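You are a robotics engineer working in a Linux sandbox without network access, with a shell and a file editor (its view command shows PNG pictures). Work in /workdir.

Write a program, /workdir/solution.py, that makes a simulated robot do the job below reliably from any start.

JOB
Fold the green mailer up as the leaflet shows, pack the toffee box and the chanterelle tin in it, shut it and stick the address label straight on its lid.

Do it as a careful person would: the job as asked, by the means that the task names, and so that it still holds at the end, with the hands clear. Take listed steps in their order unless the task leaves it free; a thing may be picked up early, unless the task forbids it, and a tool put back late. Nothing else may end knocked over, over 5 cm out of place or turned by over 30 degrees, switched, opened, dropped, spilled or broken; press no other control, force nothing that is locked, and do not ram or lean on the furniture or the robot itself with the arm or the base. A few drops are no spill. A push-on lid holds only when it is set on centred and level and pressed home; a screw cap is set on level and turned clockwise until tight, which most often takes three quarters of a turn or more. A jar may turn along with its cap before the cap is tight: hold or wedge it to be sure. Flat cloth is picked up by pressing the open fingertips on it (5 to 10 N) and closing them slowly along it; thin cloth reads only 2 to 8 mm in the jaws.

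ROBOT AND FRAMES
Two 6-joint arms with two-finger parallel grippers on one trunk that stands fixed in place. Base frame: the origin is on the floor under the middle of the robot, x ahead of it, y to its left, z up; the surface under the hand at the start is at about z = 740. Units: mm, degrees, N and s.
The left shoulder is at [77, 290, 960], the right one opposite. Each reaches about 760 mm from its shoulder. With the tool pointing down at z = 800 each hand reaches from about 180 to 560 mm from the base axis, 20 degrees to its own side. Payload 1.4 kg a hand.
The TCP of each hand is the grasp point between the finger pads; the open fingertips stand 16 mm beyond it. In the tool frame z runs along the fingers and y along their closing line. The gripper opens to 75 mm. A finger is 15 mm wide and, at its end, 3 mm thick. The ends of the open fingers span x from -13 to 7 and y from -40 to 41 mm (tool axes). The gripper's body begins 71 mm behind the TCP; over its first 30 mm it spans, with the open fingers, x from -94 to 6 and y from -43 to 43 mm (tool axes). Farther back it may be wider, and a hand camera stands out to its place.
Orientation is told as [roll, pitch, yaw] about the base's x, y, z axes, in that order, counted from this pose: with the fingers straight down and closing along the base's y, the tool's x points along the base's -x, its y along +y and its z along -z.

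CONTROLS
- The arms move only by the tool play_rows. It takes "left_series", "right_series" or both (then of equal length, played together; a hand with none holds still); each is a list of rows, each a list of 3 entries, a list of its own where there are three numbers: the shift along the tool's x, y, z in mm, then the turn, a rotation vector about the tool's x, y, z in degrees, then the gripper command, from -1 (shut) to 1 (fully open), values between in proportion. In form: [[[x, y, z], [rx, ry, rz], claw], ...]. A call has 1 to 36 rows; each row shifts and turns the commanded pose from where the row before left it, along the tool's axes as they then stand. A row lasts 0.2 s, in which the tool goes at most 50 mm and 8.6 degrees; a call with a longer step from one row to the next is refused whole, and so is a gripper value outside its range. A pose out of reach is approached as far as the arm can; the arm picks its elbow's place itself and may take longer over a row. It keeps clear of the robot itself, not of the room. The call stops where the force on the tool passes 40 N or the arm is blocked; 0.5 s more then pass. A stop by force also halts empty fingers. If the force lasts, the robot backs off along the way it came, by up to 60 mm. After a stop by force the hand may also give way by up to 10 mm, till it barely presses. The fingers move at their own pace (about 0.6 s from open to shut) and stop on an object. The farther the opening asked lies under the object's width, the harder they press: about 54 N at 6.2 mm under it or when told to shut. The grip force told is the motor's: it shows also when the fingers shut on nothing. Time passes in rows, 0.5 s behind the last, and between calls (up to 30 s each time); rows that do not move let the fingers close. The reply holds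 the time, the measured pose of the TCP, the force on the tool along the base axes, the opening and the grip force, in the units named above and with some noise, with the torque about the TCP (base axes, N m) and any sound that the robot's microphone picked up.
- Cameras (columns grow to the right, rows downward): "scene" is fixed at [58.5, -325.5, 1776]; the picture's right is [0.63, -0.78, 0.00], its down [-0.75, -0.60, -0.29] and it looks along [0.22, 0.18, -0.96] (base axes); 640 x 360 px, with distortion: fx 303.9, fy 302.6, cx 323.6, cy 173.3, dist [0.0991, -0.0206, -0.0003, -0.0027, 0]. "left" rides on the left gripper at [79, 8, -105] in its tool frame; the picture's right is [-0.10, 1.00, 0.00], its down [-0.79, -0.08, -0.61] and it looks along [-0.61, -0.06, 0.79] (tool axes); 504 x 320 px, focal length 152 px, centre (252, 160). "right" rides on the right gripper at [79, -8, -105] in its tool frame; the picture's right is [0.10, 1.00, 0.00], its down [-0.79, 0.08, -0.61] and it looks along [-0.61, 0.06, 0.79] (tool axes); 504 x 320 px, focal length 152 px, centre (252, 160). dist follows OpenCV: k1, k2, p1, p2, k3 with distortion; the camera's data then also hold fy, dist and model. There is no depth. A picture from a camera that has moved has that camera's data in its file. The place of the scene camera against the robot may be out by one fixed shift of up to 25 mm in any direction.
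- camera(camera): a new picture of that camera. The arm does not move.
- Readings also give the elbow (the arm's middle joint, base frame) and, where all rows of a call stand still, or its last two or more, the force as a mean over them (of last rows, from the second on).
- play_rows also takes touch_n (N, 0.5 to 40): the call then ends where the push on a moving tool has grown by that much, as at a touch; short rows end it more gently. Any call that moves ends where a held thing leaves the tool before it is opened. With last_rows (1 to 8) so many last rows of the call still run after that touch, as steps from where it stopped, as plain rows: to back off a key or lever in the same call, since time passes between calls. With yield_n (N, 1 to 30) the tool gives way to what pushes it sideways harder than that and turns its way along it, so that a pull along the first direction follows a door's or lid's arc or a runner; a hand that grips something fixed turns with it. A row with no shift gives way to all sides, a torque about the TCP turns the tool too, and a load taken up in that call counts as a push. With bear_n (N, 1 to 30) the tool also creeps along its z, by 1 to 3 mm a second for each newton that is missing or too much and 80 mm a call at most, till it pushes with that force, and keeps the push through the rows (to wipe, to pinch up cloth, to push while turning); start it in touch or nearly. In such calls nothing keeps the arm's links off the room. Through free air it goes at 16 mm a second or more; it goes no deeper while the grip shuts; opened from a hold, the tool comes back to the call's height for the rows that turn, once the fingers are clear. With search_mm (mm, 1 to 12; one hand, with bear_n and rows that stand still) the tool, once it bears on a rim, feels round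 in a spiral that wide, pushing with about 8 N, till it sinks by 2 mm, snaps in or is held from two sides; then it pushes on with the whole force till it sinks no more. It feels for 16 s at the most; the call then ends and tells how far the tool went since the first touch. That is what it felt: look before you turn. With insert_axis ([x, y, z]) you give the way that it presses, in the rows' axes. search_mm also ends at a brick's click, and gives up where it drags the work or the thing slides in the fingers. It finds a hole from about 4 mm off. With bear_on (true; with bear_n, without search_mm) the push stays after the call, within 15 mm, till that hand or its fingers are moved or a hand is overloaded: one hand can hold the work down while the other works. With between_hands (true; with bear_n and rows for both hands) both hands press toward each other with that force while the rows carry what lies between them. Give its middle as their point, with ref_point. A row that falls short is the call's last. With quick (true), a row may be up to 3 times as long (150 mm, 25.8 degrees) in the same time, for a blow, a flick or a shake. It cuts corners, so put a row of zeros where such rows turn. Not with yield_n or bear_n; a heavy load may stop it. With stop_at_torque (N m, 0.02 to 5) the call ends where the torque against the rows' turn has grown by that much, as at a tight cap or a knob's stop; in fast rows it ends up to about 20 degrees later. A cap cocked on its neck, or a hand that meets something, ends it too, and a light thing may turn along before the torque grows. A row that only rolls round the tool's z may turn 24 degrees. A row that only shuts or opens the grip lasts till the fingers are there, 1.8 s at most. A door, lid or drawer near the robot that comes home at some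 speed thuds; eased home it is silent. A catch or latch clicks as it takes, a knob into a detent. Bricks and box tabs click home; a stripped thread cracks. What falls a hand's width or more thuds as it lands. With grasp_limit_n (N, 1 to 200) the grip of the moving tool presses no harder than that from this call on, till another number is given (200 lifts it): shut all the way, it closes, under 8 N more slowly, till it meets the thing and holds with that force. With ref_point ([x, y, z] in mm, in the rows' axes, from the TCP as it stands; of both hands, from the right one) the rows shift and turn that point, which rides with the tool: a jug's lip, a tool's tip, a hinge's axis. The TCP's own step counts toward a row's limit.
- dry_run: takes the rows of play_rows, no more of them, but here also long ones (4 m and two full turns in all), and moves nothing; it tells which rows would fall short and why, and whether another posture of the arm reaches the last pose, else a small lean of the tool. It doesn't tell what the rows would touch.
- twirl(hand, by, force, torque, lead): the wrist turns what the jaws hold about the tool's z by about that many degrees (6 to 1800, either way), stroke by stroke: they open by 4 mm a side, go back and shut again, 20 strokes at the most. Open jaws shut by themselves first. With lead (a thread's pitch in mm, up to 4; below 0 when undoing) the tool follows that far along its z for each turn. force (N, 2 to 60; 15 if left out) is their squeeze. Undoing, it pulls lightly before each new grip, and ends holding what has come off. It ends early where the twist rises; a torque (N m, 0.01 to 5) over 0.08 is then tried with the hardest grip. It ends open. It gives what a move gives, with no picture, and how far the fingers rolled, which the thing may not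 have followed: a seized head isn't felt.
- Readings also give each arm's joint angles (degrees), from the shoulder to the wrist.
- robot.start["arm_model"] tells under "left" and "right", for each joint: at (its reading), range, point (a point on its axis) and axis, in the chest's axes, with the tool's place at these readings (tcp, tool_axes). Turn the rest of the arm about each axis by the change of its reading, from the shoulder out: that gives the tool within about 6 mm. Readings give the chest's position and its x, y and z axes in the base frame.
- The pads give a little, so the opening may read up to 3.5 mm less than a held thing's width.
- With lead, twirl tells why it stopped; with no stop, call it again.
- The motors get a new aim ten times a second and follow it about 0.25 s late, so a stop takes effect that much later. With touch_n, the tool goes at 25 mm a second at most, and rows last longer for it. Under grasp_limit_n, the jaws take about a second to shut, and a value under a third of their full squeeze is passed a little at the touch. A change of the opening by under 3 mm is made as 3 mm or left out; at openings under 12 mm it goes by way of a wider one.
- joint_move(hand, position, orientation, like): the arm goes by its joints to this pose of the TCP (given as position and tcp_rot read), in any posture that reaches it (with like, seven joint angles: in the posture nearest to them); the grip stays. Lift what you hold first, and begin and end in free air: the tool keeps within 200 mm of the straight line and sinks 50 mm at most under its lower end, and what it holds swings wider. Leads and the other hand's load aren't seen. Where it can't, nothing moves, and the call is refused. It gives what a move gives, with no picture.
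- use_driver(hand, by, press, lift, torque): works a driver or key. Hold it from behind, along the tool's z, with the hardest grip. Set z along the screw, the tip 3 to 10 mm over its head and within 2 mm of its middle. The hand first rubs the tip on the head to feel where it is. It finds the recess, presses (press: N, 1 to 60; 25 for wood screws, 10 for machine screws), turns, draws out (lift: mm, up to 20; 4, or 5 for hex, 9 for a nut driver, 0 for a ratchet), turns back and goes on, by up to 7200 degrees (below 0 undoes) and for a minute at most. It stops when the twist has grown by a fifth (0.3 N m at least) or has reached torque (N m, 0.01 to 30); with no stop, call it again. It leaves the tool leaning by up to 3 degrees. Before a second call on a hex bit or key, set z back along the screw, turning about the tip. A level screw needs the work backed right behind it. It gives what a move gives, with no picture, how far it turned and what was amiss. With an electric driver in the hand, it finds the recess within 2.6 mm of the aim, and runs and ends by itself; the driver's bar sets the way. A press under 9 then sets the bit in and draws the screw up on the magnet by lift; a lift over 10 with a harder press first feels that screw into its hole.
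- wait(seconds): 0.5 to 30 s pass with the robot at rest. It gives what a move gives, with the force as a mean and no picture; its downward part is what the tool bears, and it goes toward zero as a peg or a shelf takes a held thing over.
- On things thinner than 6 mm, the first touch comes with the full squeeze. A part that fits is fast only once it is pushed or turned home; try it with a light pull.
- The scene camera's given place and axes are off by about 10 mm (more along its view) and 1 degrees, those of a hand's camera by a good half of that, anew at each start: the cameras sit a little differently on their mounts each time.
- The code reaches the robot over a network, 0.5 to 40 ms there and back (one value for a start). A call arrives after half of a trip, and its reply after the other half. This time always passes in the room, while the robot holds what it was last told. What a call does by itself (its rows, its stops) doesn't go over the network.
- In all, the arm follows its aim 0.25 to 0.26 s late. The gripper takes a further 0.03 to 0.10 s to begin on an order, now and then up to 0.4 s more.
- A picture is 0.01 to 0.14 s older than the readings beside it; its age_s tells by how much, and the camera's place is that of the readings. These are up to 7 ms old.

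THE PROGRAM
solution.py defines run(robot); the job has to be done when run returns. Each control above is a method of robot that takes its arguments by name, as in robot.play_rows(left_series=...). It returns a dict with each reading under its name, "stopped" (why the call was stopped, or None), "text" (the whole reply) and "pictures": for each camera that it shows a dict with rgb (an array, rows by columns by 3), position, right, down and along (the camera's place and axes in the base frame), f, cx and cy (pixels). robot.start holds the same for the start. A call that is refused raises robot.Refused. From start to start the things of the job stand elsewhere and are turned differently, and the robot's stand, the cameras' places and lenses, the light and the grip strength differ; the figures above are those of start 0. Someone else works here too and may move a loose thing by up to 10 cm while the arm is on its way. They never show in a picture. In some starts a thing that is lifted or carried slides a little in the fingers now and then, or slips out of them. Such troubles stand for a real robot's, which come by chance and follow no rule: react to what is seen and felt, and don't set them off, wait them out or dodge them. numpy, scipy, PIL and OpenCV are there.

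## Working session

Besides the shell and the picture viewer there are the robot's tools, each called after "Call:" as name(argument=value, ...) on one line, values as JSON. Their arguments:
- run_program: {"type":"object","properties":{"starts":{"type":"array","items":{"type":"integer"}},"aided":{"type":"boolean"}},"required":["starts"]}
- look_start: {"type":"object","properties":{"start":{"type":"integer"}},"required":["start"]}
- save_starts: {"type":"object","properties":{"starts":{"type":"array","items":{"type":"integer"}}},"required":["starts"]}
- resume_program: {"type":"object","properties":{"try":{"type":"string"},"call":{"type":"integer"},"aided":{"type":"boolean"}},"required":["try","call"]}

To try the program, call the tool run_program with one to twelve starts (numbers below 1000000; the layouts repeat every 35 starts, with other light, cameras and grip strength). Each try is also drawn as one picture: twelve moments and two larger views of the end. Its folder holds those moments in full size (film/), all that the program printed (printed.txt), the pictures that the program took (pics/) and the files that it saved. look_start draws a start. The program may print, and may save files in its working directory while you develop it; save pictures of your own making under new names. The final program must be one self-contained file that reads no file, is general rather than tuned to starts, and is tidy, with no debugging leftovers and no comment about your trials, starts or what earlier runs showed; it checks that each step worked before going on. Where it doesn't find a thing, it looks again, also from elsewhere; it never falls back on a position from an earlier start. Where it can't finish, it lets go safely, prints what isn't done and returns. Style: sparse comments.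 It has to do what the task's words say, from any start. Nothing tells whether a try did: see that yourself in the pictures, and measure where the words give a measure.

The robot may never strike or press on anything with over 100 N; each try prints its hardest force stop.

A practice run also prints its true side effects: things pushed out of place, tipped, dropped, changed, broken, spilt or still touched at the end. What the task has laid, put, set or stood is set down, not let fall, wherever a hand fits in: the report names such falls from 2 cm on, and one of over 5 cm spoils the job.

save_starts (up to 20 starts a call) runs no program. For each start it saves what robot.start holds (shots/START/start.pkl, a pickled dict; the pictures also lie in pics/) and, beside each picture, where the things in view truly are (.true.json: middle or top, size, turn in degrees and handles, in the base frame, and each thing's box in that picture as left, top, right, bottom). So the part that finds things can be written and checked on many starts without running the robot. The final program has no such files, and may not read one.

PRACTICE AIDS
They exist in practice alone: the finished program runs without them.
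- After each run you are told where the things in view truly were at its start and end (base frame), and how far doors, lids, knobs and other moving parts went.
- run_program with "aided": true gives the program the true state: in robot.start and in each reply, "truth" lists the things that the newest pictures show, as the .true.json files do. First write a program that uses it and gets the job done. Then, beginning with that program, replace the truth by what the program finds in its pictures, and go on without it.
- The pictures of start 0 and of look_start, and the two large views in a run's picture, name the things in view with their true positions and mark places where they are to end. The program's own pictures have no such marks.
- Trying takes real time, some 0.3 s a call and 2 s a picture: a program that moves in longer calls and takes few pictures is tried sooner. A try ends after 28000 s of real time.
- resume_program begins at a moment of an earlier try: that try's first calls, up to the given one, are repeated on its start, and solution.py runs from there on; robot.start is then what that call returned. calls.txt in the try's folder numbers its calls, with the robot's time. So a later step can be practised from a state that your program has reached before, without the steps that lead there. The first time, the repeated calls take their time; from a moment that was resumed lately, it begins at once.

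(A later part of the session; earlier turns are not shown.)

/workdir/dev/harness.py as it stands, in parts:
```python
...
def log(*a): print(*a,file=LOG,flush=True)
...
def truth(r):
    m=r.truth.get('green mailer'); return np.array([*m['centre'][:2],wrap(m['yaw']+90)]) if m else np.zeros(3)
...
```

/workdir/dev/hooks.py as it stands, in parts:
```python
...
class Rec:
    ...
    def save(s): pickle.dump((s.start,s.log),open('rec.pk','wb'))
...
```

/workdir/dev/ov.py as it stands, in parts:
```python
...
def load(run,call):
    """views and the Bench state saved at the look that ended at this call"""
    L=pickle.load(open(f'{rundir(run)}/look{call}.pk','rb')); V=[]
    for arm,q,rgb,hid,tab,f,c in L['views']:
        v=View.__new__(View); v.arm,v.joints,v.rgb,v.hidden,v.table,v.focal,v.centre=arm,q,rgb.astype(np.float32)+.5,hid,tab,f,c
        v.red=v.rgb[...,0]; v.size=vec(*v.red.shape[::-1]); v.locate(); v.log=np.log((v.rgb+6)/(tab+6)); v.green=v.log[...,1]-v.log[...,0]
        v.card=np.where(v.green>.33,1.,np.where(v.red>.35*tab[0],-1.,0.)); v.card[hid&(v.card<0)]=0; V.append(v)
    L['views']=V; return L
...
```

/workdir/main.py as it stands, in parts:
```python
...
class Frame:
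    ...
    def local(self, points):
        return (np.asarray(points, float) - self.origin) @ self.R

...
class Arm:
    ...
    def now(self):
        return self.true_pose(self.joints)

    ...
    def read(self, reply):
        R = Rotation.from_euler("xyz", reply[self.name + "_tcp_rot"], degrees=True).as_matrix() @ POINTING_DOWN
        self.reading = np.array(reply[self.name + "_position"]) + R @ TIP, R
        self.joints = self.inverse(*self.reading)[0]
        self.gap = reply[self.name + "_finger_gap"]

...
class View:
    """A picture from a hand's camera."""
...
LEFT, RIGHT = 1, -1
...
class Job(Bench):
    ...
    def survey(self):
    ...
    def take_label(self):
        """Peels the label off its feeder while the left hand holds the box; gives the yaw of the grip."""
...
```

```bash
cd /workdir; grep -H "label True\|label False" runs/108*/log.txt runs/099*/log.txt | cut -c1-150 | head -40
cat > solution.py <<'E'
exec(open('/workdir/dev/harness.py').read())
def run(robot):
    try: run2(robot)
    except Setback as e: print(e)
def run2(robot):
    r=Rec(robot); job=Job(r); RR[0]=r
    job.survey(); arm=job.arms[RIGHT]; H=job.hands
    def tr(w):
        t=r.truth.get('label feeder'); l=r.truth['address label']; log(w,'feeder',t and (t['centre'],t['yaw']),'label',l['centre'],l['yaw'],l['foot_top_z'],'tip',job.label.local(arm.now.p).round(),arm.gap,r.last.get('right_contact_force'))
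    job.place_box=lambda s:0; job.hold=lambda s:0; tr('start')
    try:
        job.take_label(); tr('taken')
    finally:
        tr('end'); View(H,arm); r.save()
E
```

```text
runs/108_start127/log.txt: [332] label True [ 333. -421.   -3.] err [-4.  2.] -0.2 (15, 90, np.float64(56.14598980223259))
runs/108_start128/log.txt: [332] label True [ 532. -367.  -26.] err [16. 14.] 2.8 (25, 90, np.float64(218.90568890981223))
runs/108_start130/log.txt: [350] label True [ 305. -311.  -15.] err [-9.  3.] 1.5 (25, 90, np.float64(12.021543485323956))
runs/108_start131/log.txt: [343] label True [ 398. -387.   37.] err [-7.  1.] -0.8 (25, -90, np.float64(89.41998388332729))
runs/108_start133/log.txt: [331] label True [ 553. -304.    7.] err [  5. -11.] -1.8 (25, 90, np.float64(228.52152214422645))
runs/108_start134/log.txt: [361] label True [ 379. -208.   -0.] err [3. 9.] 1.9 (25, 90, np.float64(76.76883623954211))
runs/108_start135/log.txt: [339] label True [ 306. -403.  -32.] err [-3.  2.] -0.7 (25, 90, np.float64(24.868247694919603))
runs/108_start137/log.txt: [333] label True [ 386. -331.  -18.] err [14. 17.] 3.0 (25, 90, np.float64(77.81502863207967))
runs/108_start138/log.txt: [347] label True [ 558. -441.   21.] err [8. 5.] 0.4 (25, -90, np.float64(240.89283362104607))
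runs/108_start141/log.txt: [321] label True [ 239. -358.  -15.] err [-1.  5.] 1.8 (15, 90, np.float64(-20.76259744083626))
runs/108_start141/log.txt: [335] label True [ 239. -363.  -12.] err [-4.  4.] 1.7 (15, 90, np.float64(-21.560821818889167))
runs/108_start141/log.txt: [337] label True [ 241. -362.  -13.] err [-2.  5.] 1.3 (15, 90, np.float64(-19.33585631434039))
runs/108_start141/log.txt: [349] label True [ 245. -364.  -10.] err [-0.  6.] 2.0 (15, 90, np.float64(-19.357426648914497))
runs/108_start141/log.txt: [351] label True [ 244. -364.  -10.] err [-1.  6.] 2.2 (15, 90, np.float64(-19.342105383033186))
runs/108_start141/log.txt: [363] label True [ 248. -368.   -7.] err [-1.  6.] 2.0 (15, 90, np.float64(-19.377421647466917))
runs/108_start141/log.txt: [365] label True [ 247. -368.   -7.] err [-2.  6.] 2.0 (15, 90, np.float64(-19.364116755221403))
runs/108_start141/log.txt: [381] label True [ 253. -375.   -3.] err [-4.  4.] 1.3 (15, 90, np.float64(-17.113044767671965))
runs/108_start141/log.txt: [383] label True [ 255. -373.   -2.] err [-2.  6.] 1.6 (15, 90, np.float64(-14.888061627212778))
runs/108_start141/log.txt: [396] label True [ 263. -377.    3.] err [-1.  7.] 1.7 (15, -90, np.float64(-4.684132676074064))
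runs/108_start141/log.txt: [399] label True [ 260. -384.    2.] err [-4.  0.] 1.5 (15, -90, np.float64(-6.516614272025846))
runs/108_start141/log.txt: [413] label True [ 266. -380.   -2.] err [-4. -1.] 1.6 (15, 90, np.float64(-7.471696181083663))
runs/108_start141/log.txt: [418] label True [ 266. -375.   -2.] err [-4.  4.] 2.4 (15, 90, np.float64(-7.171377016710424))
runs/108_start141/log.txt: [431] label True [ 269. -377.    0.] err [-4.  4.] 2.4 (15, 90, np.float64(-5.91815284270875))
runs/108_start141/log.txt: [433] label True [ 268. -380.   -0.] err [-5.  1.] 1.8 (15, 90, np.float64(-6.305183293732046))
runs/108_start141/log.txt: [447] label True [ 274. -377.   -4.] err [-4.  0.] 1.6 (15, 90, np.float64(-1.858424634917668))
runs/108_start141/log.txt: [453] label True [ 274. -378.   -5.] err [-4. -1.] 1.3 (15, 90, np.float64(-1.8709671257593516))
runs/108_start141/log.txt: [472] label True [ 274. -378.   -5.] err [-4. -1.] 1.3 (15, 90, np.float64(-1.8680678782799056))
runs/108_start161/log.txt: [394] label True [ 216. -232.   -6.] err [-18.   2.] 0.5 (15, -90, np.float64(-31.00020732604014))
runs/108_start161/log.txt: [410] label True [ 224. -239.    1.] err [-18.   2.] 0.6 (15, -90, np.float64(-20.330754407679024))
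runs/108_start161/log.txt: [412] label True [ 223. -240.    0.] err [-19.   1.] 0.5 (15, -90, np.float64(-21.743591798875286))
runs/108_start161/log.txt: [426] label True [ 233. -235.   -5.] err [-17.   1.] 1.1 (15, 90, np.float64(-20.66464628377355))
runs/108_start161/log.txt: [428] label True [ 232. -234.   -5.] err [-18.   2.] 1.3 (15, 90, np.float64(-20.665415569815877))
runs/108_start161/log.txt: [442] label True [ 240. -239.    2.] err [-18.   4.] 1.5 (15, -90, np.float64(-12.702959687100815))
runs/108_start161/log.txt: [447] label True [ 241. -242.    1.] err [-17.   1.] 1.0 (15, -90, np.float64(-11.737796899693365))
runs/108_start161/log.txt: [461] label True [ 250. -237.   -5.] err [-19.  -0.] 0.6 (15, 90, np.float64(-9.449018829103256))
runs/108_start161/log.txt: [464] label True [ 250. -235.   -5.] err [-19.   2.] 1.1 (15, 90, np.float64(-9.438134294150375))
runs/108_start161/log.txt: [476] label True [ 255. -239.   -0.] err [-19.   3.] 1.5 (15, -90, np.float64(-4.097957203853786))
runs/108_start161/log.txt: [490] label True [ 258. -239.   -1.] err [-16.   3.] 0.7 (15, 90, np.float64(-4.934563117732557))
runs/108_start161/log.txt: [492] label True [ 257. -241.   -1.] err [-17.   1.] 1.0 (15, 90, np.float64(-5.461745058990829))
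runs/108_start161/log.txt: [494] label True [ 257. -241.   -2.] err [-17.   1.] 0.3 (15, 90, np.float64(-5.200356928984462))
```

Call:
run_program(starts=[222,257,292], aided=true)

```text
start 222: the program ran to its end; ended at 69 s after 36 calls; force stops 0; side effects: parcel label is still touched; picture: runs/111_start222/film.png
truly, at the start (base frame, mm): green mailer middle [516.0, 137.0, 741.0], turned 165.0 degrees; toffee box middle [545.0, 323.0, 749.0], turned -148.0 degrees; green mailer inside top [515.0, 133.0, 743.0], turned 165.0 degrees; chanterelle tin middle [365.0, 365.0, 749.0], turned 71.0 degrees; address label middle [533.0, -354.0, 815.0], turned -76.0 degrees; green mailer right lid wing middle [370.0, -3.0, 741.0], turned to 0.0 degrees (shut 90.0, open 0.0); green mailer right back ear middle [383.0, 85.0, 741.0], turned to 0.0 degrees (shut 90.0, open 0.0); green mailer right inner wall middle [332.0, 187.0, 741.0], turned to 0.0 degrees (shut 90.0, open 0.0); green mailer right wall top middle [364.0, 179.0, 741.0], turned to -0.0 degrees (shut 90.0, open 0.0); green mailer tuck flap middle [449.0, -108.0, 741.0], turned to -0.0 degrees (shut 90.0, open 0.0); green mailer lid middle [471.0, -30.0, 741.0], turned to -0.0 degrees (shut 90.0, open 0.0); green mailer right outer wall middle [397.0, 170.0, 741.0], turned to -0.0 degrees (shut 90.0, open 0.0); green mailer right front ear middle [428.0, 250.0, 741.0], turned to -0.0 degrees (shut 90.0, open 0.0); green mailer back wall middle [493.0, 53.0, 741.0], turned to -0.0 degrees (shut 90.0, open 0.0); green mailer front wall middle [539.0, 220.0, 741.0], turned to 0.0 degrees (shut 90.0, open 0.0); green mailer left lid wing middle [571.0, -58.0, 741.0], turned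 to 0.0 degrees (shut 90.0, open 0.0)
truly, at the end (base frame, mm): green mailer middle [516.0, 137.0, 741.0], turned 165.0 degrees; toffee box middle [545.0, 323.0, 749.0], turned -148.0 degrees; green mailer inside top [515.0, 133.0, 743.0], turned 165.0 degrees; chanterelle tin middle [365.0, 365.0, 749.0], turned 71.0 degrees; address label middle [544.0, -351.0, 911.0], turned -76.0 degrees; green mailer right inner wall middle [332.0, 187.0, 741.0], turned to 0.0 degrees (shut 90.0, open 0.0); green mailer right wall top middle [364.0, 179.0, 741.0], turned to -0.0 degrees (shut 90.0, open 0.0); green mailer right outer wall middle [397.0, 170.0, 741.0], turned to -0.0 degrees (shut 90.0, open 0.0); label feeder middle [558.0, -347.0, 777.0], turned -76.0 degrees; green mailer right back ear middle [383.0, 85.0, 741.0], turned to 0.0 degrees (shut 90.0, open 0.0); green mailer right front ear middle [428.0, 250.0, 741.0], turned to -0.0 degrees (shut 90.0, open 0.0); green mailer right lid wing middle [370.0, -3.0, 741.0], turned to 0.0 degrees (shut 90.0, open 0.0); green mailer back wall middle [493.0, 53.0, 741.0], turned to -0.0 degrees (shut 90.0, open 0.0); flower wreath middle [510.0, -573.0, 818.0], turned -90.0 degrees; green mailer front wall middle [539.0, 220.0, 741.0], turned to 0.0 degrees (shut 90.0, open 0.0); green mailer lid middle [471.0, -30.0, 741.0], turned to -0.0 degrees (shut 90.0, open 0.0)
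truly, parts that move: green mailer right lid wing turns from 90 (shut) to 0 (open) degrees: 0 at the start, 0 to 0 on the way, 0 at the end; green mailer right back ear turns from 90 (shut) to 0 (open) degrees: 0 at the start, 0 to 0 on the way, 0 at the end; green mailer right inner wall turns from 90 (shut) to 0 (open) degrees: 0 at the start, 0 to 0 on the way, 0 at the end; green mailer right wall top turns from 90 (shut) to 0 (open) degrees: -0 at the start, -0 to -0 on the way, -0 at the end; green mailer tuck flap turns from 90 (shut) to 0 (open) degrees: -0 at the start, -0 to -0 on the way, -0 at the end; green mailer lid turns from 90 (shut) to 0 (open) degrees: -0 at the start, -0 to -0 on the way, -0 at the end; green mailer right outer wall turns from 90 (shut) to 0 (open) degrees: -0 at the start, -0 to -0 on the way, -0 at the end; green mailer right front ear turns from 90 (shut) to 0 (open) degrees: -0 at the start, -0 to -0 on the way, -0 at the end

start 257: the program ran to its end; ended at 71 s after 35 calls; force stops 0; side effects: parcel label is still touched; picture: runs/111_start257/film.png
truly, at the start (base frame, mm): green mailer middle [516.0, 137.0, 741.0], turned 165.0 degrees; toffee box middle [545.0, 323.0, 749.0], turned -148.0 degrees; green mailer inside top [515.0, 133.0, 743.0], turned 165.0 degrees; chanterelle tin middle [365.0, 365.0, 749.0], turned 71.0 degrees; address label middle [533.0, -354.0, 815.0], turned -76.0 degrees; green mailer right inner wall middle [332.0, 187.0, 741.0], turned to 0.0 degrees (shut 90.0, open 0.0); green mailer right lid wing middle [370.0, -3.0, 741.0], turned to 0.0 degrees (shut 90.0, open 0.0); green mailer right wall top middle [364.0, 179.0, 741.0], turned to -0.0 degrees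 (shut 90.0, open 0.0); green mailer right front ear middle [428.0, 250.0, 741.0], turned to -0.0 degrees (shut 90.0, open 0.0); green mailer right outer wall middle [397.0, 170.0, 741.0], turned to -0.0 degrees (shut 90.0, open 0.0); green mailer right back ear middle [383.0, 85.0, 741.0], turned to 0.0 degrees (shut 90.0, open 0.0); green mailer tuck flap middle [449.0, -108.0, 741.0], turned to -0.0 degrees (shut 90.0, open 0.0); green mailer lid middle [471.0, -30.0, 741.0], turned to -0.0 degrees (shut 90.0, open 0.0); green mailer back wall middle [493.0, 53.0, 741.0], turned to -0.0 degrees (shut 90.0, open 0.0); green mailer front wall middle [539.0, 220.0, 741.0], turned to 0.0 degrees (shut 90.0, open 0.0); green mailer left lid wing middle [571.0, -58.0, 741.0], turned to 0.0 degrees (shut 90.0, open 0.0)
truly, at the end (base frame, mm): green mailer middle [516.0, 137.0, 741.0], turned 165.0 degrees; toffee box middle [545.0, 323.0, 749.0], turned -148.0 degrees; green mailer inside top [515.0, 133.0, 743.0], turned 165.0 degrees; chanterelle tin middle [365.0, 365.0, 749.0], turned 71.0 degrees; address label middle [539.0, -350.0, 912.0], turned -76.0 degrees; green mailer right inner wall middle [332.0, 187.0, 741.0], turned to 0.0 degrees (shut 90.0, open 0.0); green mailer right wall top middle [364.0, 179.0, 741.0], turned to -0.0 degrees (shut 90.0, open 0.0); green mailer right outer wall middle [397.0, 170.0, 741.0], turned to -0.0 degrees (shut 90.0, open 0.0); label feeder middle [558.0, -347.0, 777.0], turned -76.0 degrees; green mailer right back ear middle [383.0, 85.0, 741.0], turned to 0.0 degrees (shut 90.0, open 0.0); green mailer right front ear middle [428.0, 250.0, 741.0], turned to -0.0 degrees (shut 90.0, open 0.0); green mailer right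 lid wing middle [370.0, -3.0, 741.0], turned to 0.0 degrees (shut 90.0, open 0.0); green mailer back wall middle [493.0, 53.0, 741.0], turned to -0.0 degrees (shut 90.0, open 0.0); flower wreath middle [510.0, -573.0, 818.0], turned -90.0 degrees; green mailer front wall middle [539.0, 220.0, 741.0], turned to 0.0 degrees (shut 90.0, open 0.0); green mailer lid middle [471.0, -30.0, 741.0], turned to -0.0 degrees (shut 90.0, open 0.0)
truly, parts that move: green mailer right inner wall turns from 90 (shut) to 0 (open) degrees: 0 at the start, 0 to 0 on the way, 0 at the end; green mailer right lid wing turns from 90 (shut) to 0 (open) degrees: 0 at the start, 0 to 0 on the way, 0 at the end; green mailer right wall top turns from 90 (shut) to 0 (open) degrees: -0 at the start, -0 to -0 on the way, -0 at the end; green mailer right front ear turns from 90 (shut) to 0 (open) degrees: -0 at the start, -0 to -0 on the way, -0 at the end; green mailer right outer wall turns from 90 (shut) to 0 (open) degrees: -0 at the start, -0 to -0 on the way, -0 at the end; green mailer right back ear turns from 90 (shut) to 0 (open) degrees: 0 at the start, 0 to 0 on the way, 0 at the end; green mailer tuck flap turns from 90 (shut) to 0 (open) degrees: -0 at the start, -0 to -0 on the way, -0 at the end; green mailer lid turns from 90 (shut) to 0 (open) degrees: -0 at the start, -0 to -0 on the way, -0 at the end

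start 292: the program ran to its end; ended at 69 s after 35 calls; force stops 0; side effects: none; picture: runs/111_start292/film.png
truly, at the start (base frame, mm): green mailer middle [516.0, 137.0, 741.0], turned 165.0 degrees; toffee box middle [545.0, 323.0, 749.0], turned -148.0 degrees; green mailer inside top [515.0, 133.0, 743.0], turned 165.0 degrees; chanterelle tin middle [365.0, 365.0, 749.0], turned 71.0 degrees; address label middle [533.0, -354.0, 815.0], turned -76.0 degrees; green mailer right inner wall middle [332.0, 187.0, 741.0], turned to 0.0 degrees (shut 90.0, open 0.0); green mailer right wall top middle [364.0, 179.0, 741.0], turned to -0.0 degrees (shut 90.0, open 0.0); green mailer right outer wall middle [397.0, 170.0, 741.0], turned to -0.0 degrees (shut 90.0, open 0.0); green mailer right front ear middle [428.0, 250.0, 741.0], turned to -0.0 degrees (shut 90.0, open 0.0); green mailer right lid wing middle [370.0, -3.0, 741.0], turned to 0.0 degrees (shut 90.0, open 0.0); green mailer right back ear middle [383.0, 85.0, 741.0], turned to 0.0 degrees (shut 90.0, open 0.0); green mailer tuck flap middle [449.0, -108.0, 741.0], turned to -0.0 degrees (shut 90.0, open 0.0); green mailer lid middle [471.0, -30.0, 741.0], turned to -0.0 degrees (shut 90.0, open 0.0); green mailer front wall middle [539.0, 220.0, 741.0], turned to 0.0 degrees (shut 90.0, open 0.0); green mailer back wall middle [493.0, 53.0, 741.0], turned to -0.0 degrees (shut 90.0, open 0.0); green mailer left lid wing middle [571.0, -58.0, 741.0], turned to 0.0 degrees (shut 90.0, open 0.0)
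truly, at the end (base frame, mm): green mailer middle [516.0, 137.0, 741.0], turned 165.0 degrees; toffee box middle [545.0, 323.0, 749.0], turned -148.0 degrees; green mailer inside top [515.0, 133.0, 743.0], turned 165.0 degrees; chanterelle tin middle [365.0, 365.0, 749.0], turned 71.0 degrees; address label middle [534.0, -354.0, 815.0], turned -76.0 degrees; green mailer right inner wall middle [332.0, 187.0, 741.0], turned to 0.0 degrees (shut 90.0, open 0.0); green mailer right wall top middle [364.0, 179.0, 741.0], turned to -0.0 degrees (shut 90.0, open 0.0); green mailer right outer wall middle [397.0, 170.0, 741.0], turned to -0.0 degrees (shut 90.0, open 0.0); label feeder middle [560.0, -347.0, 777.0], turned -76.0 degrees; green mailer right back ear middle [383.0, 85.0, 741.0], turned to 0.0 degrees (shut 90.0, open 0.0); green mailer right front ear middle [428.0, 250.0, 741.0], turned to -0.0 degrees (shut 90.0, open 0.0); green mailer right lid wing middle [370.0, -3.0, 741.0], turned to 0.0 degrees (shut 90.0, open 0.0); green mailer back wall middle [493.0, 53.0, 741.0], turned to -0.0 degrees (shut 90.0, open 0.0); flower wreath middle [510.0, -573.0, 818.0], turned -90.0 degrees; green mailer front wall middle [539.0, 220.0, 741.0], turned to 0.0 degrees (shut 90.0, open 0.0); green mailer lid middle [471.0, -30.0, 741.0], turned to -0.0 degrees (shut 90.0, open 0.0)
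truly, parts that move: green mailer right inner wall turns from 90 (shut) to 0 (open) degrees: 0 at the start, 0 to 0 on the way, 0 at the end; green mailer right wall top turns from 90 (shut) to 0 (open) degrees: -0 at the start, -0 to -0 on the way, -0 at the end; green mailer right outer wall turns from 90 (shut) to 0 (open) degrees: -0 at the start, -0 to -0 on the way, -0 at the end; green mailer right front ear turns from 90 (shut) to 0 (open) degrees: -0 at the start, -0 to -0 on the way, -0 at the end; green mailer right lid wing turns from 90 (shut) to 0 (open) degrees: 0 at the start, 0 to 0 on the way, 0 at the end; green mailer right back ear turns from 90 (shut) to 0 (open) degrees: 0 at the start, 0 to 0 on the way, 0 at the end; green mailer tuck flap turns from 90 (shut) to 0 (open) degrees: -0 at the start, -0 to -0 on the way, -0 at the end; green mailer lid turns from 90 (shut) to 0 (open) degrees: -0 at the start, -0 to -0 on the way, -0 at the end
the label stayed on its feeder
```

```bash
cd /workdir; cp /tmp/main_110.py solution.py; for s in 222 257 292; do echo == $s; cat runs/111_start$s/log.txt | cut -c1-260; ls runs/111_start$s/pics | tail -6 | tr '\n' ' '; done; sed -n 1,140p src/b_vision.py
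```

```text
== 222
start feeder ([558.0, -347.0, 777.0], -76.0) label [533.0, -354.0, 815.0] -76.0 [814.0, 816.0] tip [-153.  216.   74.] 74.9 None
 [29] label True [ 512. -368.   12.] err [-21. -14.] -2.3 (20, 90, np.float64(222.52281297420612))
  > 33 ['stopped in row 15 (right hand): the held thing left the tool; the commanded pose is now the measured one']
  whiteness 0.09
taken feeder ([558.0, -347.0, 777.0], -76.0) label [543.0, -351.0, 911.0] -76.0 [856.0, 966.0] tip [  3.   0. 129.] 1.0 None
end feeder ([558.0, -347.0, 777.0], -76.0) label [543.0, -351.0, 911.0] -76.0 [856.0, 966.0] tip [  3.   0. 129.] 1.0 None
033_right.json 033_right.png 041_right.json 041_right.png 042_right.json 042_right.png == 257
start feeder ([558.0, -347.0, 777.0], -76.0) label [533.0, -354.0, 815.0] -76.0 [814.0, 816.0] tip [-152.  218.   74.] 75.0 None
 [29] label True [ 511. -367.   12.] err [-22. -13.] -2.2 (20, 90, np.float64(221.55817674612362))
  whiteness 0.16
taken feeder ([558.0, -347.0, 777.0], -76.0) label [539.0, -350.0, 912.0] -76.0 [857.0, 967.0] tip [  1.   2. 128.] 0.2 None
end feeder ([558.0, -347.0, 777.0], -76.0) label [539.0, -350.0, 912.0] -76.0 [857.0, 967.0] tip [  1.   2. 128.] 0.2 None
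033_right.json 033_right.png 040_right.json 040_right.png 041_right.json 041_right.png == 292
start feeder ([558.0, -347.0, 777.0], -76.0) label [533.0, -354.0, 815.0] -76.0 [814.0, 816.0] tip [-152.  217.   74.] 75.1 None
 [29] label True [ 513. -370.   12.] err [-20. -16.] -2.4 (20, 90, np.float64(222.6852661577194))
  whiteness 1.0
end feeder ([560.0, -347.0, 777.0], -76.0) label [534.0, -354.0, 815.0] -76.0 [814.0, 816.0] tip [  0.   1. 129.] 0.0 None
033_right.json 033_right.png 040_right.json 040_right.png 041_right.json 041_right.png # -------------------------------------------------------------- the mailer
# Its frame: origin under the middle of the floor, x toward the lid, y to the left.

HALF_DEPTH, HALF_WIDTH, WALL, RIDGE = 56.5, 93, 61, 89.5
LID_DEPTH, LID_HALF_WIDTH, LID_HEIGHT = 110.5, 82.5, 64
TUCK_HINGE, TUCK = 228, 52


def mailer_panels():
    """name: (parent, point on the hinge, hinge axis, outline in the flat blank)"""
    def both(half):
        return half + [(x, -y) for x, y in half[::-1]]

    panels = {
        "floor": (None, None, None, both([(-56.5, 93), (56.5, 93)])),
        "front": ("floor", (-56.5, 0), Y, both([(-117.5, 90), (-56.5, 90)])),
        "back": ("floor", (56.5, 0), -Y, both([(56.5, 90), (117.5, 90)])),
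        "lid": ("back", (117.5, 0), -Y, both([(117.5, 82.5), (228, 82.5)])),
        "tuck": ("lid", (228, 0), -Y, both([(228, 78), (262, 78), (271, 75.5), (277.5, 69), (280, 60)])),
    }
    ear = [(59, 90), (59, 140.5), (99.5, 140.5), (114.5, 115.5), (114.5, 90)]
    wing = [(119.5, 82.5), (122.5, 96), (129.5, 108), (144, 122.5), (163, 133), (201.5, 133), (218.5, 82.5)]
    for hand, s in (("left ", 1), ("right ", -1)):
        for name, parent, hinge, outline in (
                ("front ear", "front", 90, [(-x, y) for x, y in ear]),
                ("back ear", "back", 90, ear),
                ("wing", "lid", 82.5, wing),
                ("outer", "floor", 93, [(-57, 93), (57, 93), (57, 154), (-57, 154)]),
                ("ridge", hand + "outer", 154, [(-53.5, 154), (53.5, 154), (53.5, 161), (-53.5, 161)]),
                ("inner", hand + "ridge", 161, [(-53.5, 161), (53.5, 161), (51.5, 220.5), (-51.5, 220.5)])):
            panels[hand + name] = (parent, (0, s * hinge), s * X, [(x, s * y) for x, y in outline])
    return panels


PANELS = mailer_panels()


def lifted(points, z):
    return np.c_[points, np.broadcast_to(z, len(points))].astype(float)


def border(outline, spacing=6):
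    """Points along an outline, and its direction at each."""
    corners = np.array(outline, float)
    points, directions = [], []
    for a, b in zip(corners, np.roll(corners, -1, 0)):
        n = max(1, int(norm(b - a) / spacing))
        points.append(a + (b - a) * ((np.arange(n) + 0.5) / n)[:, None])
        directions.append(np.tile((b - a) / norm(b - a), (n, 1)))
    return np.vstack(points), np.vstack(directions)


def interior(outline, spacing=24):
    corners = np.array(outline, np.float32)
    points = grid(*[np.linspace(a + 3, b - 3, int((b - a) / spacing) + 1) for a, b in zip(corners.min(0), corners.max(0))])
    return points[[cv2.pointPolygonTest(corners, tuple(map(float, p)), False) > 0 for p in points]]


BORDERS = {name: border(panel[3]) for name, panel in PANELS.items()}
INTERIORS = {name: interior(panel[3]) for name, panel in PANELS.items()}
SLABS = {name: np.vstack([lifted(panel[3], z) for z in (-1.5, 1.5)]) for name, panel in PANELS.items()}


def panel_frames(frame, folds):
    frames = {"floor": frame.sub((0, 0, 1.5))}
    for name, (parent, hinge, axis, _) in list(PANELS.items())[1:]:
        frames[name] = frames[parent]
        if folds.get(name):
            R, point = turn(axis, folds[name]), vec(*hinge, 0)
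            frames[name] = Frame(frames[parent].world(point - R @ point), frames[parent].R @ R)
    return frames


def card_points(frame, folds, rim=True):
    return np.vstack([f.world(lifted(BORDERS[name][0][::2] if rim else INTERIORS[name], 0))
                      for name, f in panel_frames(frame, folds).items()])


# ------------------------------------------------------------------ vision

class View:
    """A picture from a hand's camera."""

    def __init__(self, hands, arm):
        picture = hands.robot.camera(camera=arm.name)["pictures"][arm.name]
        told = camera_frame(picture)
        R = told.R @ arm.seat.R.T
        self.arm, self.joints = arm, arm.inverse(told.origin - R @ arm.seat.origin, R)[0]
        self.focal, self.centre = picture["f"], vec(picture["cx"], picture["cy"]) - 0.5
        self.rgb = cv2.GaussianBlur(picture["rgb"].astype(np.float32), (0, 0), 0.7)
        self.red = self.rgb[..., 0]
        self.size = vec(*self.red.shape[::-1])
        self.locate()
        self.hidden = cv2.dilate(self.paint(arm.hull()[:6] + hands.other(arm).hull()), np.ones((5, 5), np.uint8)) > 0
        # Colours are told against the table's, which takes out the light and the camera's cast.
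        seen = self.rgb[~self.hidden & (self.paint([block([200, 620], [-450, 450], [TABLE])]) > 0)]
        if arm.table is not None:
            ratio = np.log((seen + 6) / (arm.table + 6))
            seen = seen[(np.ptp(ratio, axis=1) < 0.1) & (ratio[:, 0] > -0.5)]
        self.table = np.median(seen[seen[:, 0] >= np.percentile(seen[:, 0], 70)], axis=0) if len(seen) > 500 else arm.table
        arm.table = self.table if arm.table is None else arm.table
        self.log = np.log((self.rgb + 6) / (self.table + 6))
        self.green = self.log[..., 1] - self.log[..., 0]
        self.card = np.where(self.green > 0.33, 1.0, np.where(self.red > 0.35 * self.table[0], -1.0, 0.0))
        self.card[self.hidden & (self.card < 0)] = 0

    def locate(self):
        hand = self.arm.true_pose(self.joints)
        seat, mount = self.arm.seat, self.arm.mount
        self.in_hand = Frame(seat.origin + mount[:3], turn(mount[3:]) @ seat.R)
        self.camera = Frame(hand.p + hand.R @ self.in_hand.origin, hand.R @ self.in_hand.R)

    def pixels(self, points, camera=None):
        q = (camera or self.camera).local(points)
        return q[..., :2] / np.maximum(q[..., 2:], 10) * self.focal + self.centre

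    def on_plane(self, pixels, height):
        rays = lifted((pixels - self.centre) / self.focal, 1) @ self.camera.R.T
        return self.camera.origin + rays * (TABLE + height - self.camera.origin[2]) / np.minimum(rays[:, 2:], -0.05)

    @staticmethod
    def sample(image, pixels, order=1):
        return map_coordinates(image, [pixels[..., 1], pixels[..., 0]], order=order, cval=0)

    def paint(self, parts, scale=1):
        """Mask of convex parts, each given by its corners."""
        mask = np.zeros((self.size[::-1] * scale).astype(int), np.uint8)
        for part in parts:
            if self.camera.local(part)[:, 2].max() > 20:
                corners = np.clip((self.pixels(part) + 0.5) * scale - 0.5, -9000, 9000) * 16
                cv2.fillConvexPoly(mask, cv2.convexHull(corners.astype(np.int32)), 1, shift=4)
        return mask

    def overlap(self, frame, folds):
        mask = self.paint([f.world(SLABS[name]) for name, f in panel_frames(frame, folds).items()])
        return self.card[mask > 0].sum()

    def silhouette(self, frames):
        """Points of the card's rim that stand against the background, with their normals in the picture."""
        mask = self.paint([f.world(SLABS[name]) for name, f in frames.items()], 2)
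```

```bash
cd /workdir; sed -n 140,408p src/b_vision.py | awk '/def whiteness/,/^$/' ; sed -n 140,408p src/b_vision.py | awk '/^LABEL_LENGTH/,/^def table_edges/' | head -90; python3 - <<'E'
import pickle,numpy as np
for s in (222,257,292):
    st,lg=pickle.load(open(f'runs/111_start{s}/rec.pk','rb'))
    print(s)
    for i,(n,kw,r) in enumerate(lg):
        if i>=28 and n!='camera': print(i+1,n,len(kw.get('right_series',[])),r['right_position'],r['right_tcp_rot'],r['right_contact_force'],r['right_finger_gap'],r['stopped'])
E
```

```text
    def whiteness(self, label):
        """The share of a label's place that is white, as far as it is in sight."""
        q = self.pixels(label.world(block(np.arange(-25, 50, 5), np.arange(-30, 31, 5), [0])))
        white = self.sample(self.red, q)[self.sample(~self.hidden, q, 0) > 0] > 0.55 * self.table[0]
        return white.sum() / max(len(white), 1)

LABEL_LENGTH, LABEL_WIDTH, TAB = 114, 76, 24
FEEDER_FRONT, FEEDER_HEIGHT = -34, 75


def label_rim(inset):
    x, y = LABEL_LENGTH / 2 - inset, LABEL_WIDTH / 2 - inset
    return border([(-x, -y), (x, -y), (x, y), (-x, y)], 5)


def fit_label(views, frame_of, start, spread, beyond):
    """Fits the label's bright outline, from beyond on toward its far end, against a darker ground."""
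    points, along = (a[label_rim(0)[0][:, 0] > beyond] for a in label_rim(0))
    points, outward = lifted(points, 0), lifted(along[:, ::-1] * (1, -1), 0)

    def match(x, reach):
        def pixels(x, p=points):
            return np.array([view.pixels(frame_of(x).world(p)) for view in views])
        q = pixels(x)
        run = pixels(x, points + lifted(along, 0)) - q
        n = run[..., ::-1] * (1, -1) / norm(run)[..., None]
        n *= np.sign(((pixels(x, points + outward) - q) * n).sum(-1))[..., None]
        seen = np.array([(view.sample(~view.hidden, p, 0) > 0) for view, p in zip(views, q)])
        distance, found = np.hstack([view.edges(p[s], m[s], reach, True) for view, p, m, s in zip(views, q, n, seen)])
        return lambda x: (pixels(x) * n).sum(-1)[seen], distance, found
    return fit_edges(match, start, spread, (5, 4, 3, 2, 2))


def find_label(views):
    """The label's frame on the feeder, x pointing away from the tab; None if it is not seen."""
    inner, outer = label_rim(9)[0][::2], label_rim(-9)[0][::2]
    outer = outer[outer[:, 0] > -25]
    pattern = ([(view, np.where(view.hidden, 0, np.clip(view.red / view.table[0] * 5 - 3, -1, 1))) for view in views],
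               lifted(np.vstack([inner, outer]), TABLE + FEEDER_HEIGHT),
               np.r_[np.full(len(inner), 1 / len(inner)), np.full(len(outer), -1 / len(outer))])
    near = search(*pattern, np.arange(190, 720, 9), np.arange(-600, -80, 9), range(-70, 71, 10))
    near = search_near(*pattern, near, 12, 9, 13)
    place, count, share = fit_label(views, lambda x: Frame.on_table(*x, FEEDER_HEIGHT), near, (8, 8, 5), -28)
    return Frame.on_table(*place, FEEDER_HEIGHT) if count > 30 and share > 0.7 else None


def table_edges(views):
222
30 play_rows 1 [497.0, -360.3, 925.0] [-24.2, 1.4, 105.3] [-2.7, 0.0, -0.5] 74.9 None
31 play_rows 26 [500.8, -362.3, 856.8] [-25.7, 2.0, 105.2] [-1.3, 1.7, 8.0] 1.7 None
32 wait 0 [501.5, -362.2, 855.5] [-25.9, 2.0, 105.2] [0.5, 0.1, 3.9] 1.3 None
33 play_rows 19 [529.3, -352.7, 937.5] [-24.3, 1.0, 105.5] [-1.1, 0.3, -2.0] 1.0 stopped in row 15 (right hand): the held thing left the tool; the commanded pose is now the measured one
34 play_rows 6 [530.7, -352.6, 972.3] [-24.3, 1.0, 105.4] [-1.1, -0.3, -2.1] 1.0 None
257
30 play_rows 3 [494.2, -366.2, 922.8] [24.3, -2.4, -74.6] [-5.1, 0.7, -0.5] 75.0 None
31 play_rows 27 [500.9, -367.7, 851.6] [26.6, -3.0, -74.9] [5.0, -2.3, 2.5] 0.3 None
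32 wait 0 [500.8, -367.7, 851.6] [26.6, -3.0, -74.9] [5.2, -0.8, 2.4] 0.2 None
33 play_rows 19 [524.6, -356.4, 969.1] [24.1, -2.3, -74.6] [0.7, 0.0, -1.2] 0.2 None
292
30 play_rows 1 [498.3, -361.4, 926.1] [-24.3, 1.5, 105.2] [2.4, -1.0, 0.3] 75.1 None
31 play_rows 26 [493.0, -363.6, 848.0] [-23.8, 1.5, 104.4] [3.4, -0.6, -0.8] 0.0 None
32 wait 0 [492.9, -363.6, 847.9] [-23.8, 1.5, 104.4] [2.7, -0.5, 0.0] 0.0 None
33 play_rows 19 [527.9, -353.5, 971.7] [-24.3, 1.2, 104.9] [-4.1, 0.3, -2.8] 0.0 None
```

```bash
cd /workdir; python3 -c "
from PIL import Image
ims=[Image.open(f'runs/{n}.png') for n in ('111_start222/pics/033_right','111_start222/pics/041_right','111_start292/pics/033_right','111_start292/pics/040_right')]
W,H=ims[0].size
o=Image.new('RGB',(W*2,H*2))
for i,m in enumerate(ims): o.paste(m,((i%2)*W,(i//2)*H))
o=o.resize((int(W*3),int(H*3)))
o.save('/tmp/v.png')"; ls runs/111_start292/film
```

```text
00_0s.png
01_6s.png
02_6s.png
03_12s.png
04_18s.png
05_18s.png
06_56s.png
07_56s.png
08_63s.png
09_69s.png
10_69s.png
11_69s.png
```

View /tmp/v.png

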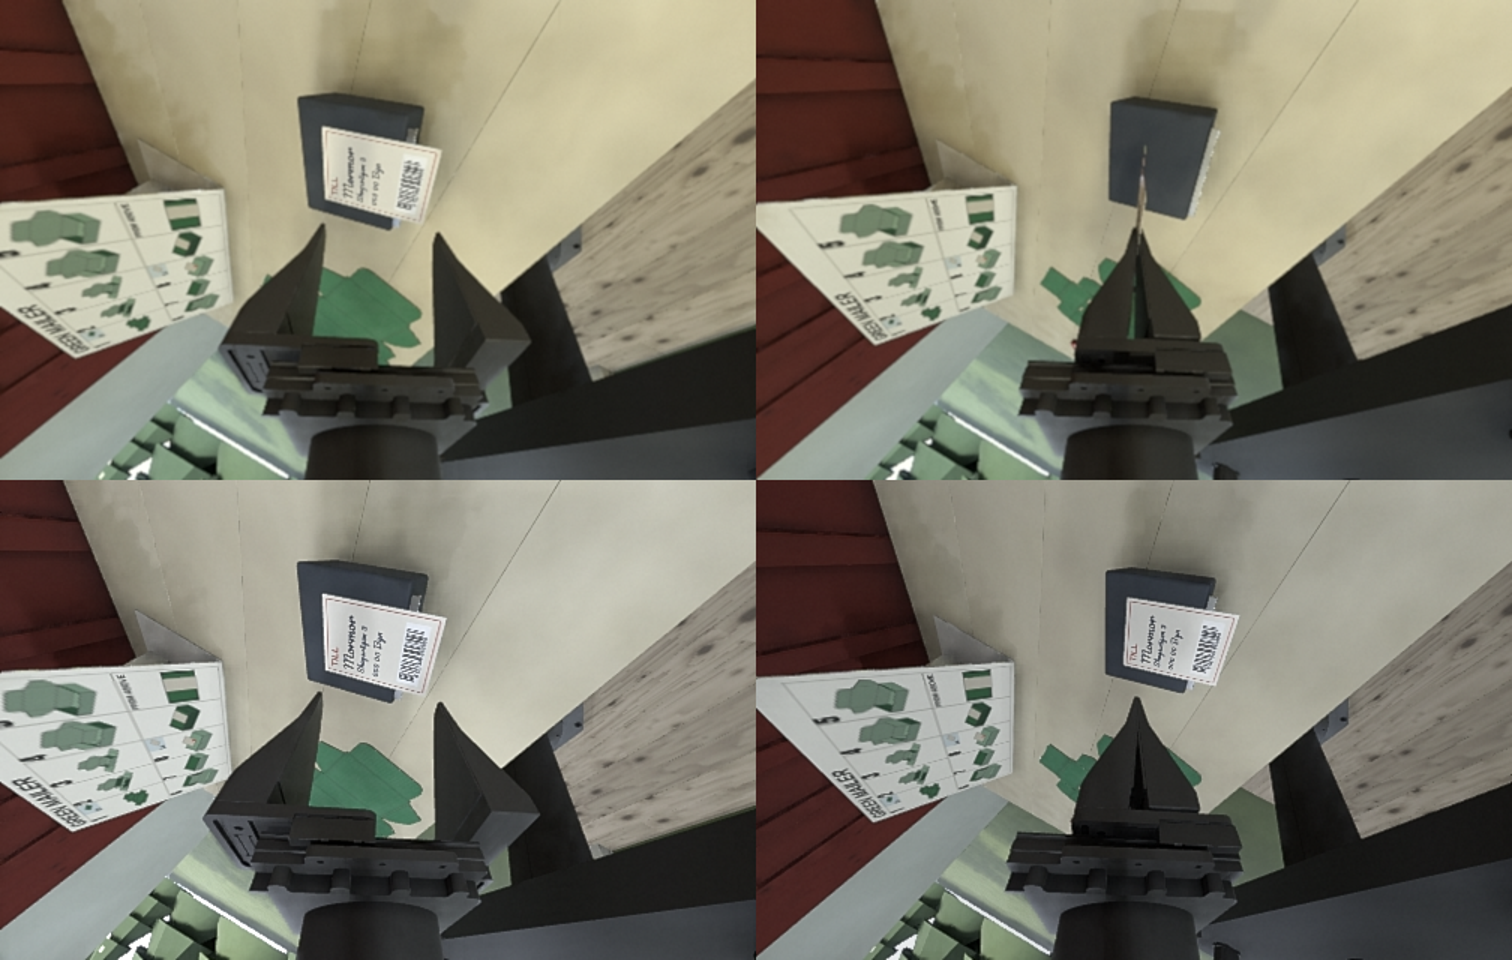

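```bash
cd /workdir; sed -n 140,408p src/b_vision.py | awk '/^def calibrate/,/^$/{print}' ; grep -n "^def \|^class " src/b_vision.py; sed -n '/^def fit_edges/,/^def fit_card/p' src/b_vision.py; sed -n '/^def calibrate/,/^# ---/p' src/b_vision.py | head -70
```

```text
def calibrate(arms, views, place):
    """Fits joint offsets, camera mounts and the robot's stance to pictures of the flat blank; gives its frame."""
    own = [[view for view in views if view.arm is arm] for arm in arms]
    tips = np.concatenate([fingertips(group).ravel() for group in own])

9:def mailer_panels():
38:def lifted(points, z):
42:def border(outline, spacing=6):
53:def interior(outline, spacing=24):
64:def panel_frames(frame, folds):
74:def card_points(frame, folds, rim=True):
81:class View:
185:def fit_edges(match, start, spread, reaches):
205:def card_matcher(views, state):
226:def search(maps, points, weights, xs, ys, headings):
236:def search_near(maps, points, weights, near, shift, spin, steps):
242:def find_card(views, folds, near=None):
252:def fit_card(views, place, folds):
266:def scan_fold(views, frame, folds, name, angles):
277:def coloured(view, name):
284:def find_good(views, name, ground=0):
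311:def label_rim(inset):
316:def fit_label(views, frame_of, start, spread, beyond):
334:def find_label(views):
347:def table_edges(views):
364:def fingertips(views):
381:def calibrate(arms, views, place):
def fit_edges(match, start, spread, reaches):
    """Robust fit of a model to edges. match(x, reach) gives a projection function and the edges it met."""
    x, spread = np.array(start, float), np.array(spread, float)
    for reach in reaches:
        project, distance, found = match(x, reach)
        if found.sum() < 8:
            return x, 0, 0
        here = project(x)
        J = np.array([(project(x + step) - here) / 0.05 for step in np.eye(len(x)) * 0.05]).T
        change = np.zeros(len(x))
        for i in range(8):
            error = distance - J @ change
            weight = found / (1 + (error / max(0.6, reach * 0.7 ** (i + 1))) ** 2)
            change = np.linalg.solve(J.T @ (J * weight[:, None]) + np.diag(4 / spread ** 2),
                                     J.T @ (weight * distance) - 4 * (x - start) / spread ** 2)
        x += change
    close = (found > 0) & (np.abs(error) < 1.5)
    return x, close.sum(), close.mean()


def card_matcher(views, state):
    """For fit_edges; state(x) gives the frames of the mailer's panels."""
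    def match(x, reach):
        frames = state(x)
        rims = [(view, *view.silhouette(frames)) for view in views]
        rims = [rim for rim in rims if rim[1]]

        def pixels(x):
            frames = state(x)
            return [view.pixels(np.vstack([frames[name].world(p) for name, p in points.items()]))
                    for view, points, _ in rims]

        def project(x):
            return np.concatenate([(q * rim[2]).sum(1) for q, rim in zip(pixels(x), rims)])

        met = [view.edges(q, normals, reach) for q, (view, _, normals) in zip(pixels(x), rims)]
        distance, found = np.hstack(met) if met else np.zeros((2, 0))
        return project, distance + 0.3, found
    return match


def search(maps, points, weights, xs, ys, headings):
    """The place, out of those given, where a pattern of weighted points best fits the views' maps."""
    places, best = lifted(grid(xs, ys), 0), (-np.inf, None)
    for heading in headings:
        placed = points @ turn(Z, heading).T + places[:, None]
        score = sum(view.sample(image, view.pixels(placed), 0) @ weights for view, image in maps)
        best = max(best, (score.max(), (*places[score.argmax(), :2], heading)))
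    return np.array(best[1], float)


def search_near(maps, points, weights, near, shift, spin, steps):
    offsets = np.linspace(-1, 1, steps)
    return search(maps, points, weights, near[0] + shift * offsets, near[1] + shift * offsets,
                  near[2] + spin * offsets[::2])


def find_card(views, folds, near=None):
    points = card_points(BASE, folds, rim=False)
    pattern = [(view, view.card) for view in views], points, np.ones(len(points))
    if near is None:
        near = search(*pattern, np.arange(240, 700, 20), np.arange(-300, 400, 20), range(-180, 180, 10))
    else:
        near = search_near(*pattern, near, 120, 40, 21)
    return search_near(*pattern, near, 20, 8, 13)


def fit_card(views, place, folds):
def calibrate(arms, views, place):
    """Fits joint offsets, camera mounts and the robot's stance to pictures of the flat blank; gives its frame."""
    own = [[view for view in views if view.arm is arm] for arm in arms]
    tips = np.concatenate([fingertips(group).ravel() for group in own])

    def state(x):
        for arm, errors in zip(arms, x[6:].reshape(2, 12)):
            arm.offsets, arm.mount = errors[:6], errors[6:]
            arm.stand = Frame(vec(0, 0, TABLE + x[3]) - turn(vec(*x[4:6], 0)) @ (Z * TABLE), turn(vec(*x[4:6], 0)))
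        for view in views:
            view.locate()
        return panel_frames(Frame.on_table(*x[:3]), {})

    def tip_pixels():
        return np.concatenate([g[0].pixels(FINGER_CORNERS, g[0].in_hand).ravel() for g in own])

    def match(x, reach):
        project, distance, found = card_matcher(views, state)(x, reach)
        return (lambda x: np.r_[project(x), tip_pixels()],
                np.r_[distance, tips - tip_pixels()], np.r_[found, np.full(len(tips), 30)])

    start = np.r_[place, 4, 0, 1, np.zeros(24)]
    spread = [30, 30, 8, 4, 0.4, 0.7] + [1.5, 1, 1, 3, 2, 3, 5, 5, 5, 0.5, 0.5, 0.5] * 2
    x, _, share = fit_edges(match, start, spread, (28, 22, 16, 12, 8, 5, 3, 2, 2))
    state(x if share > 0.7 else start)
    return Frame.on_table(*x[:3]) if share > 0.7 else None
```

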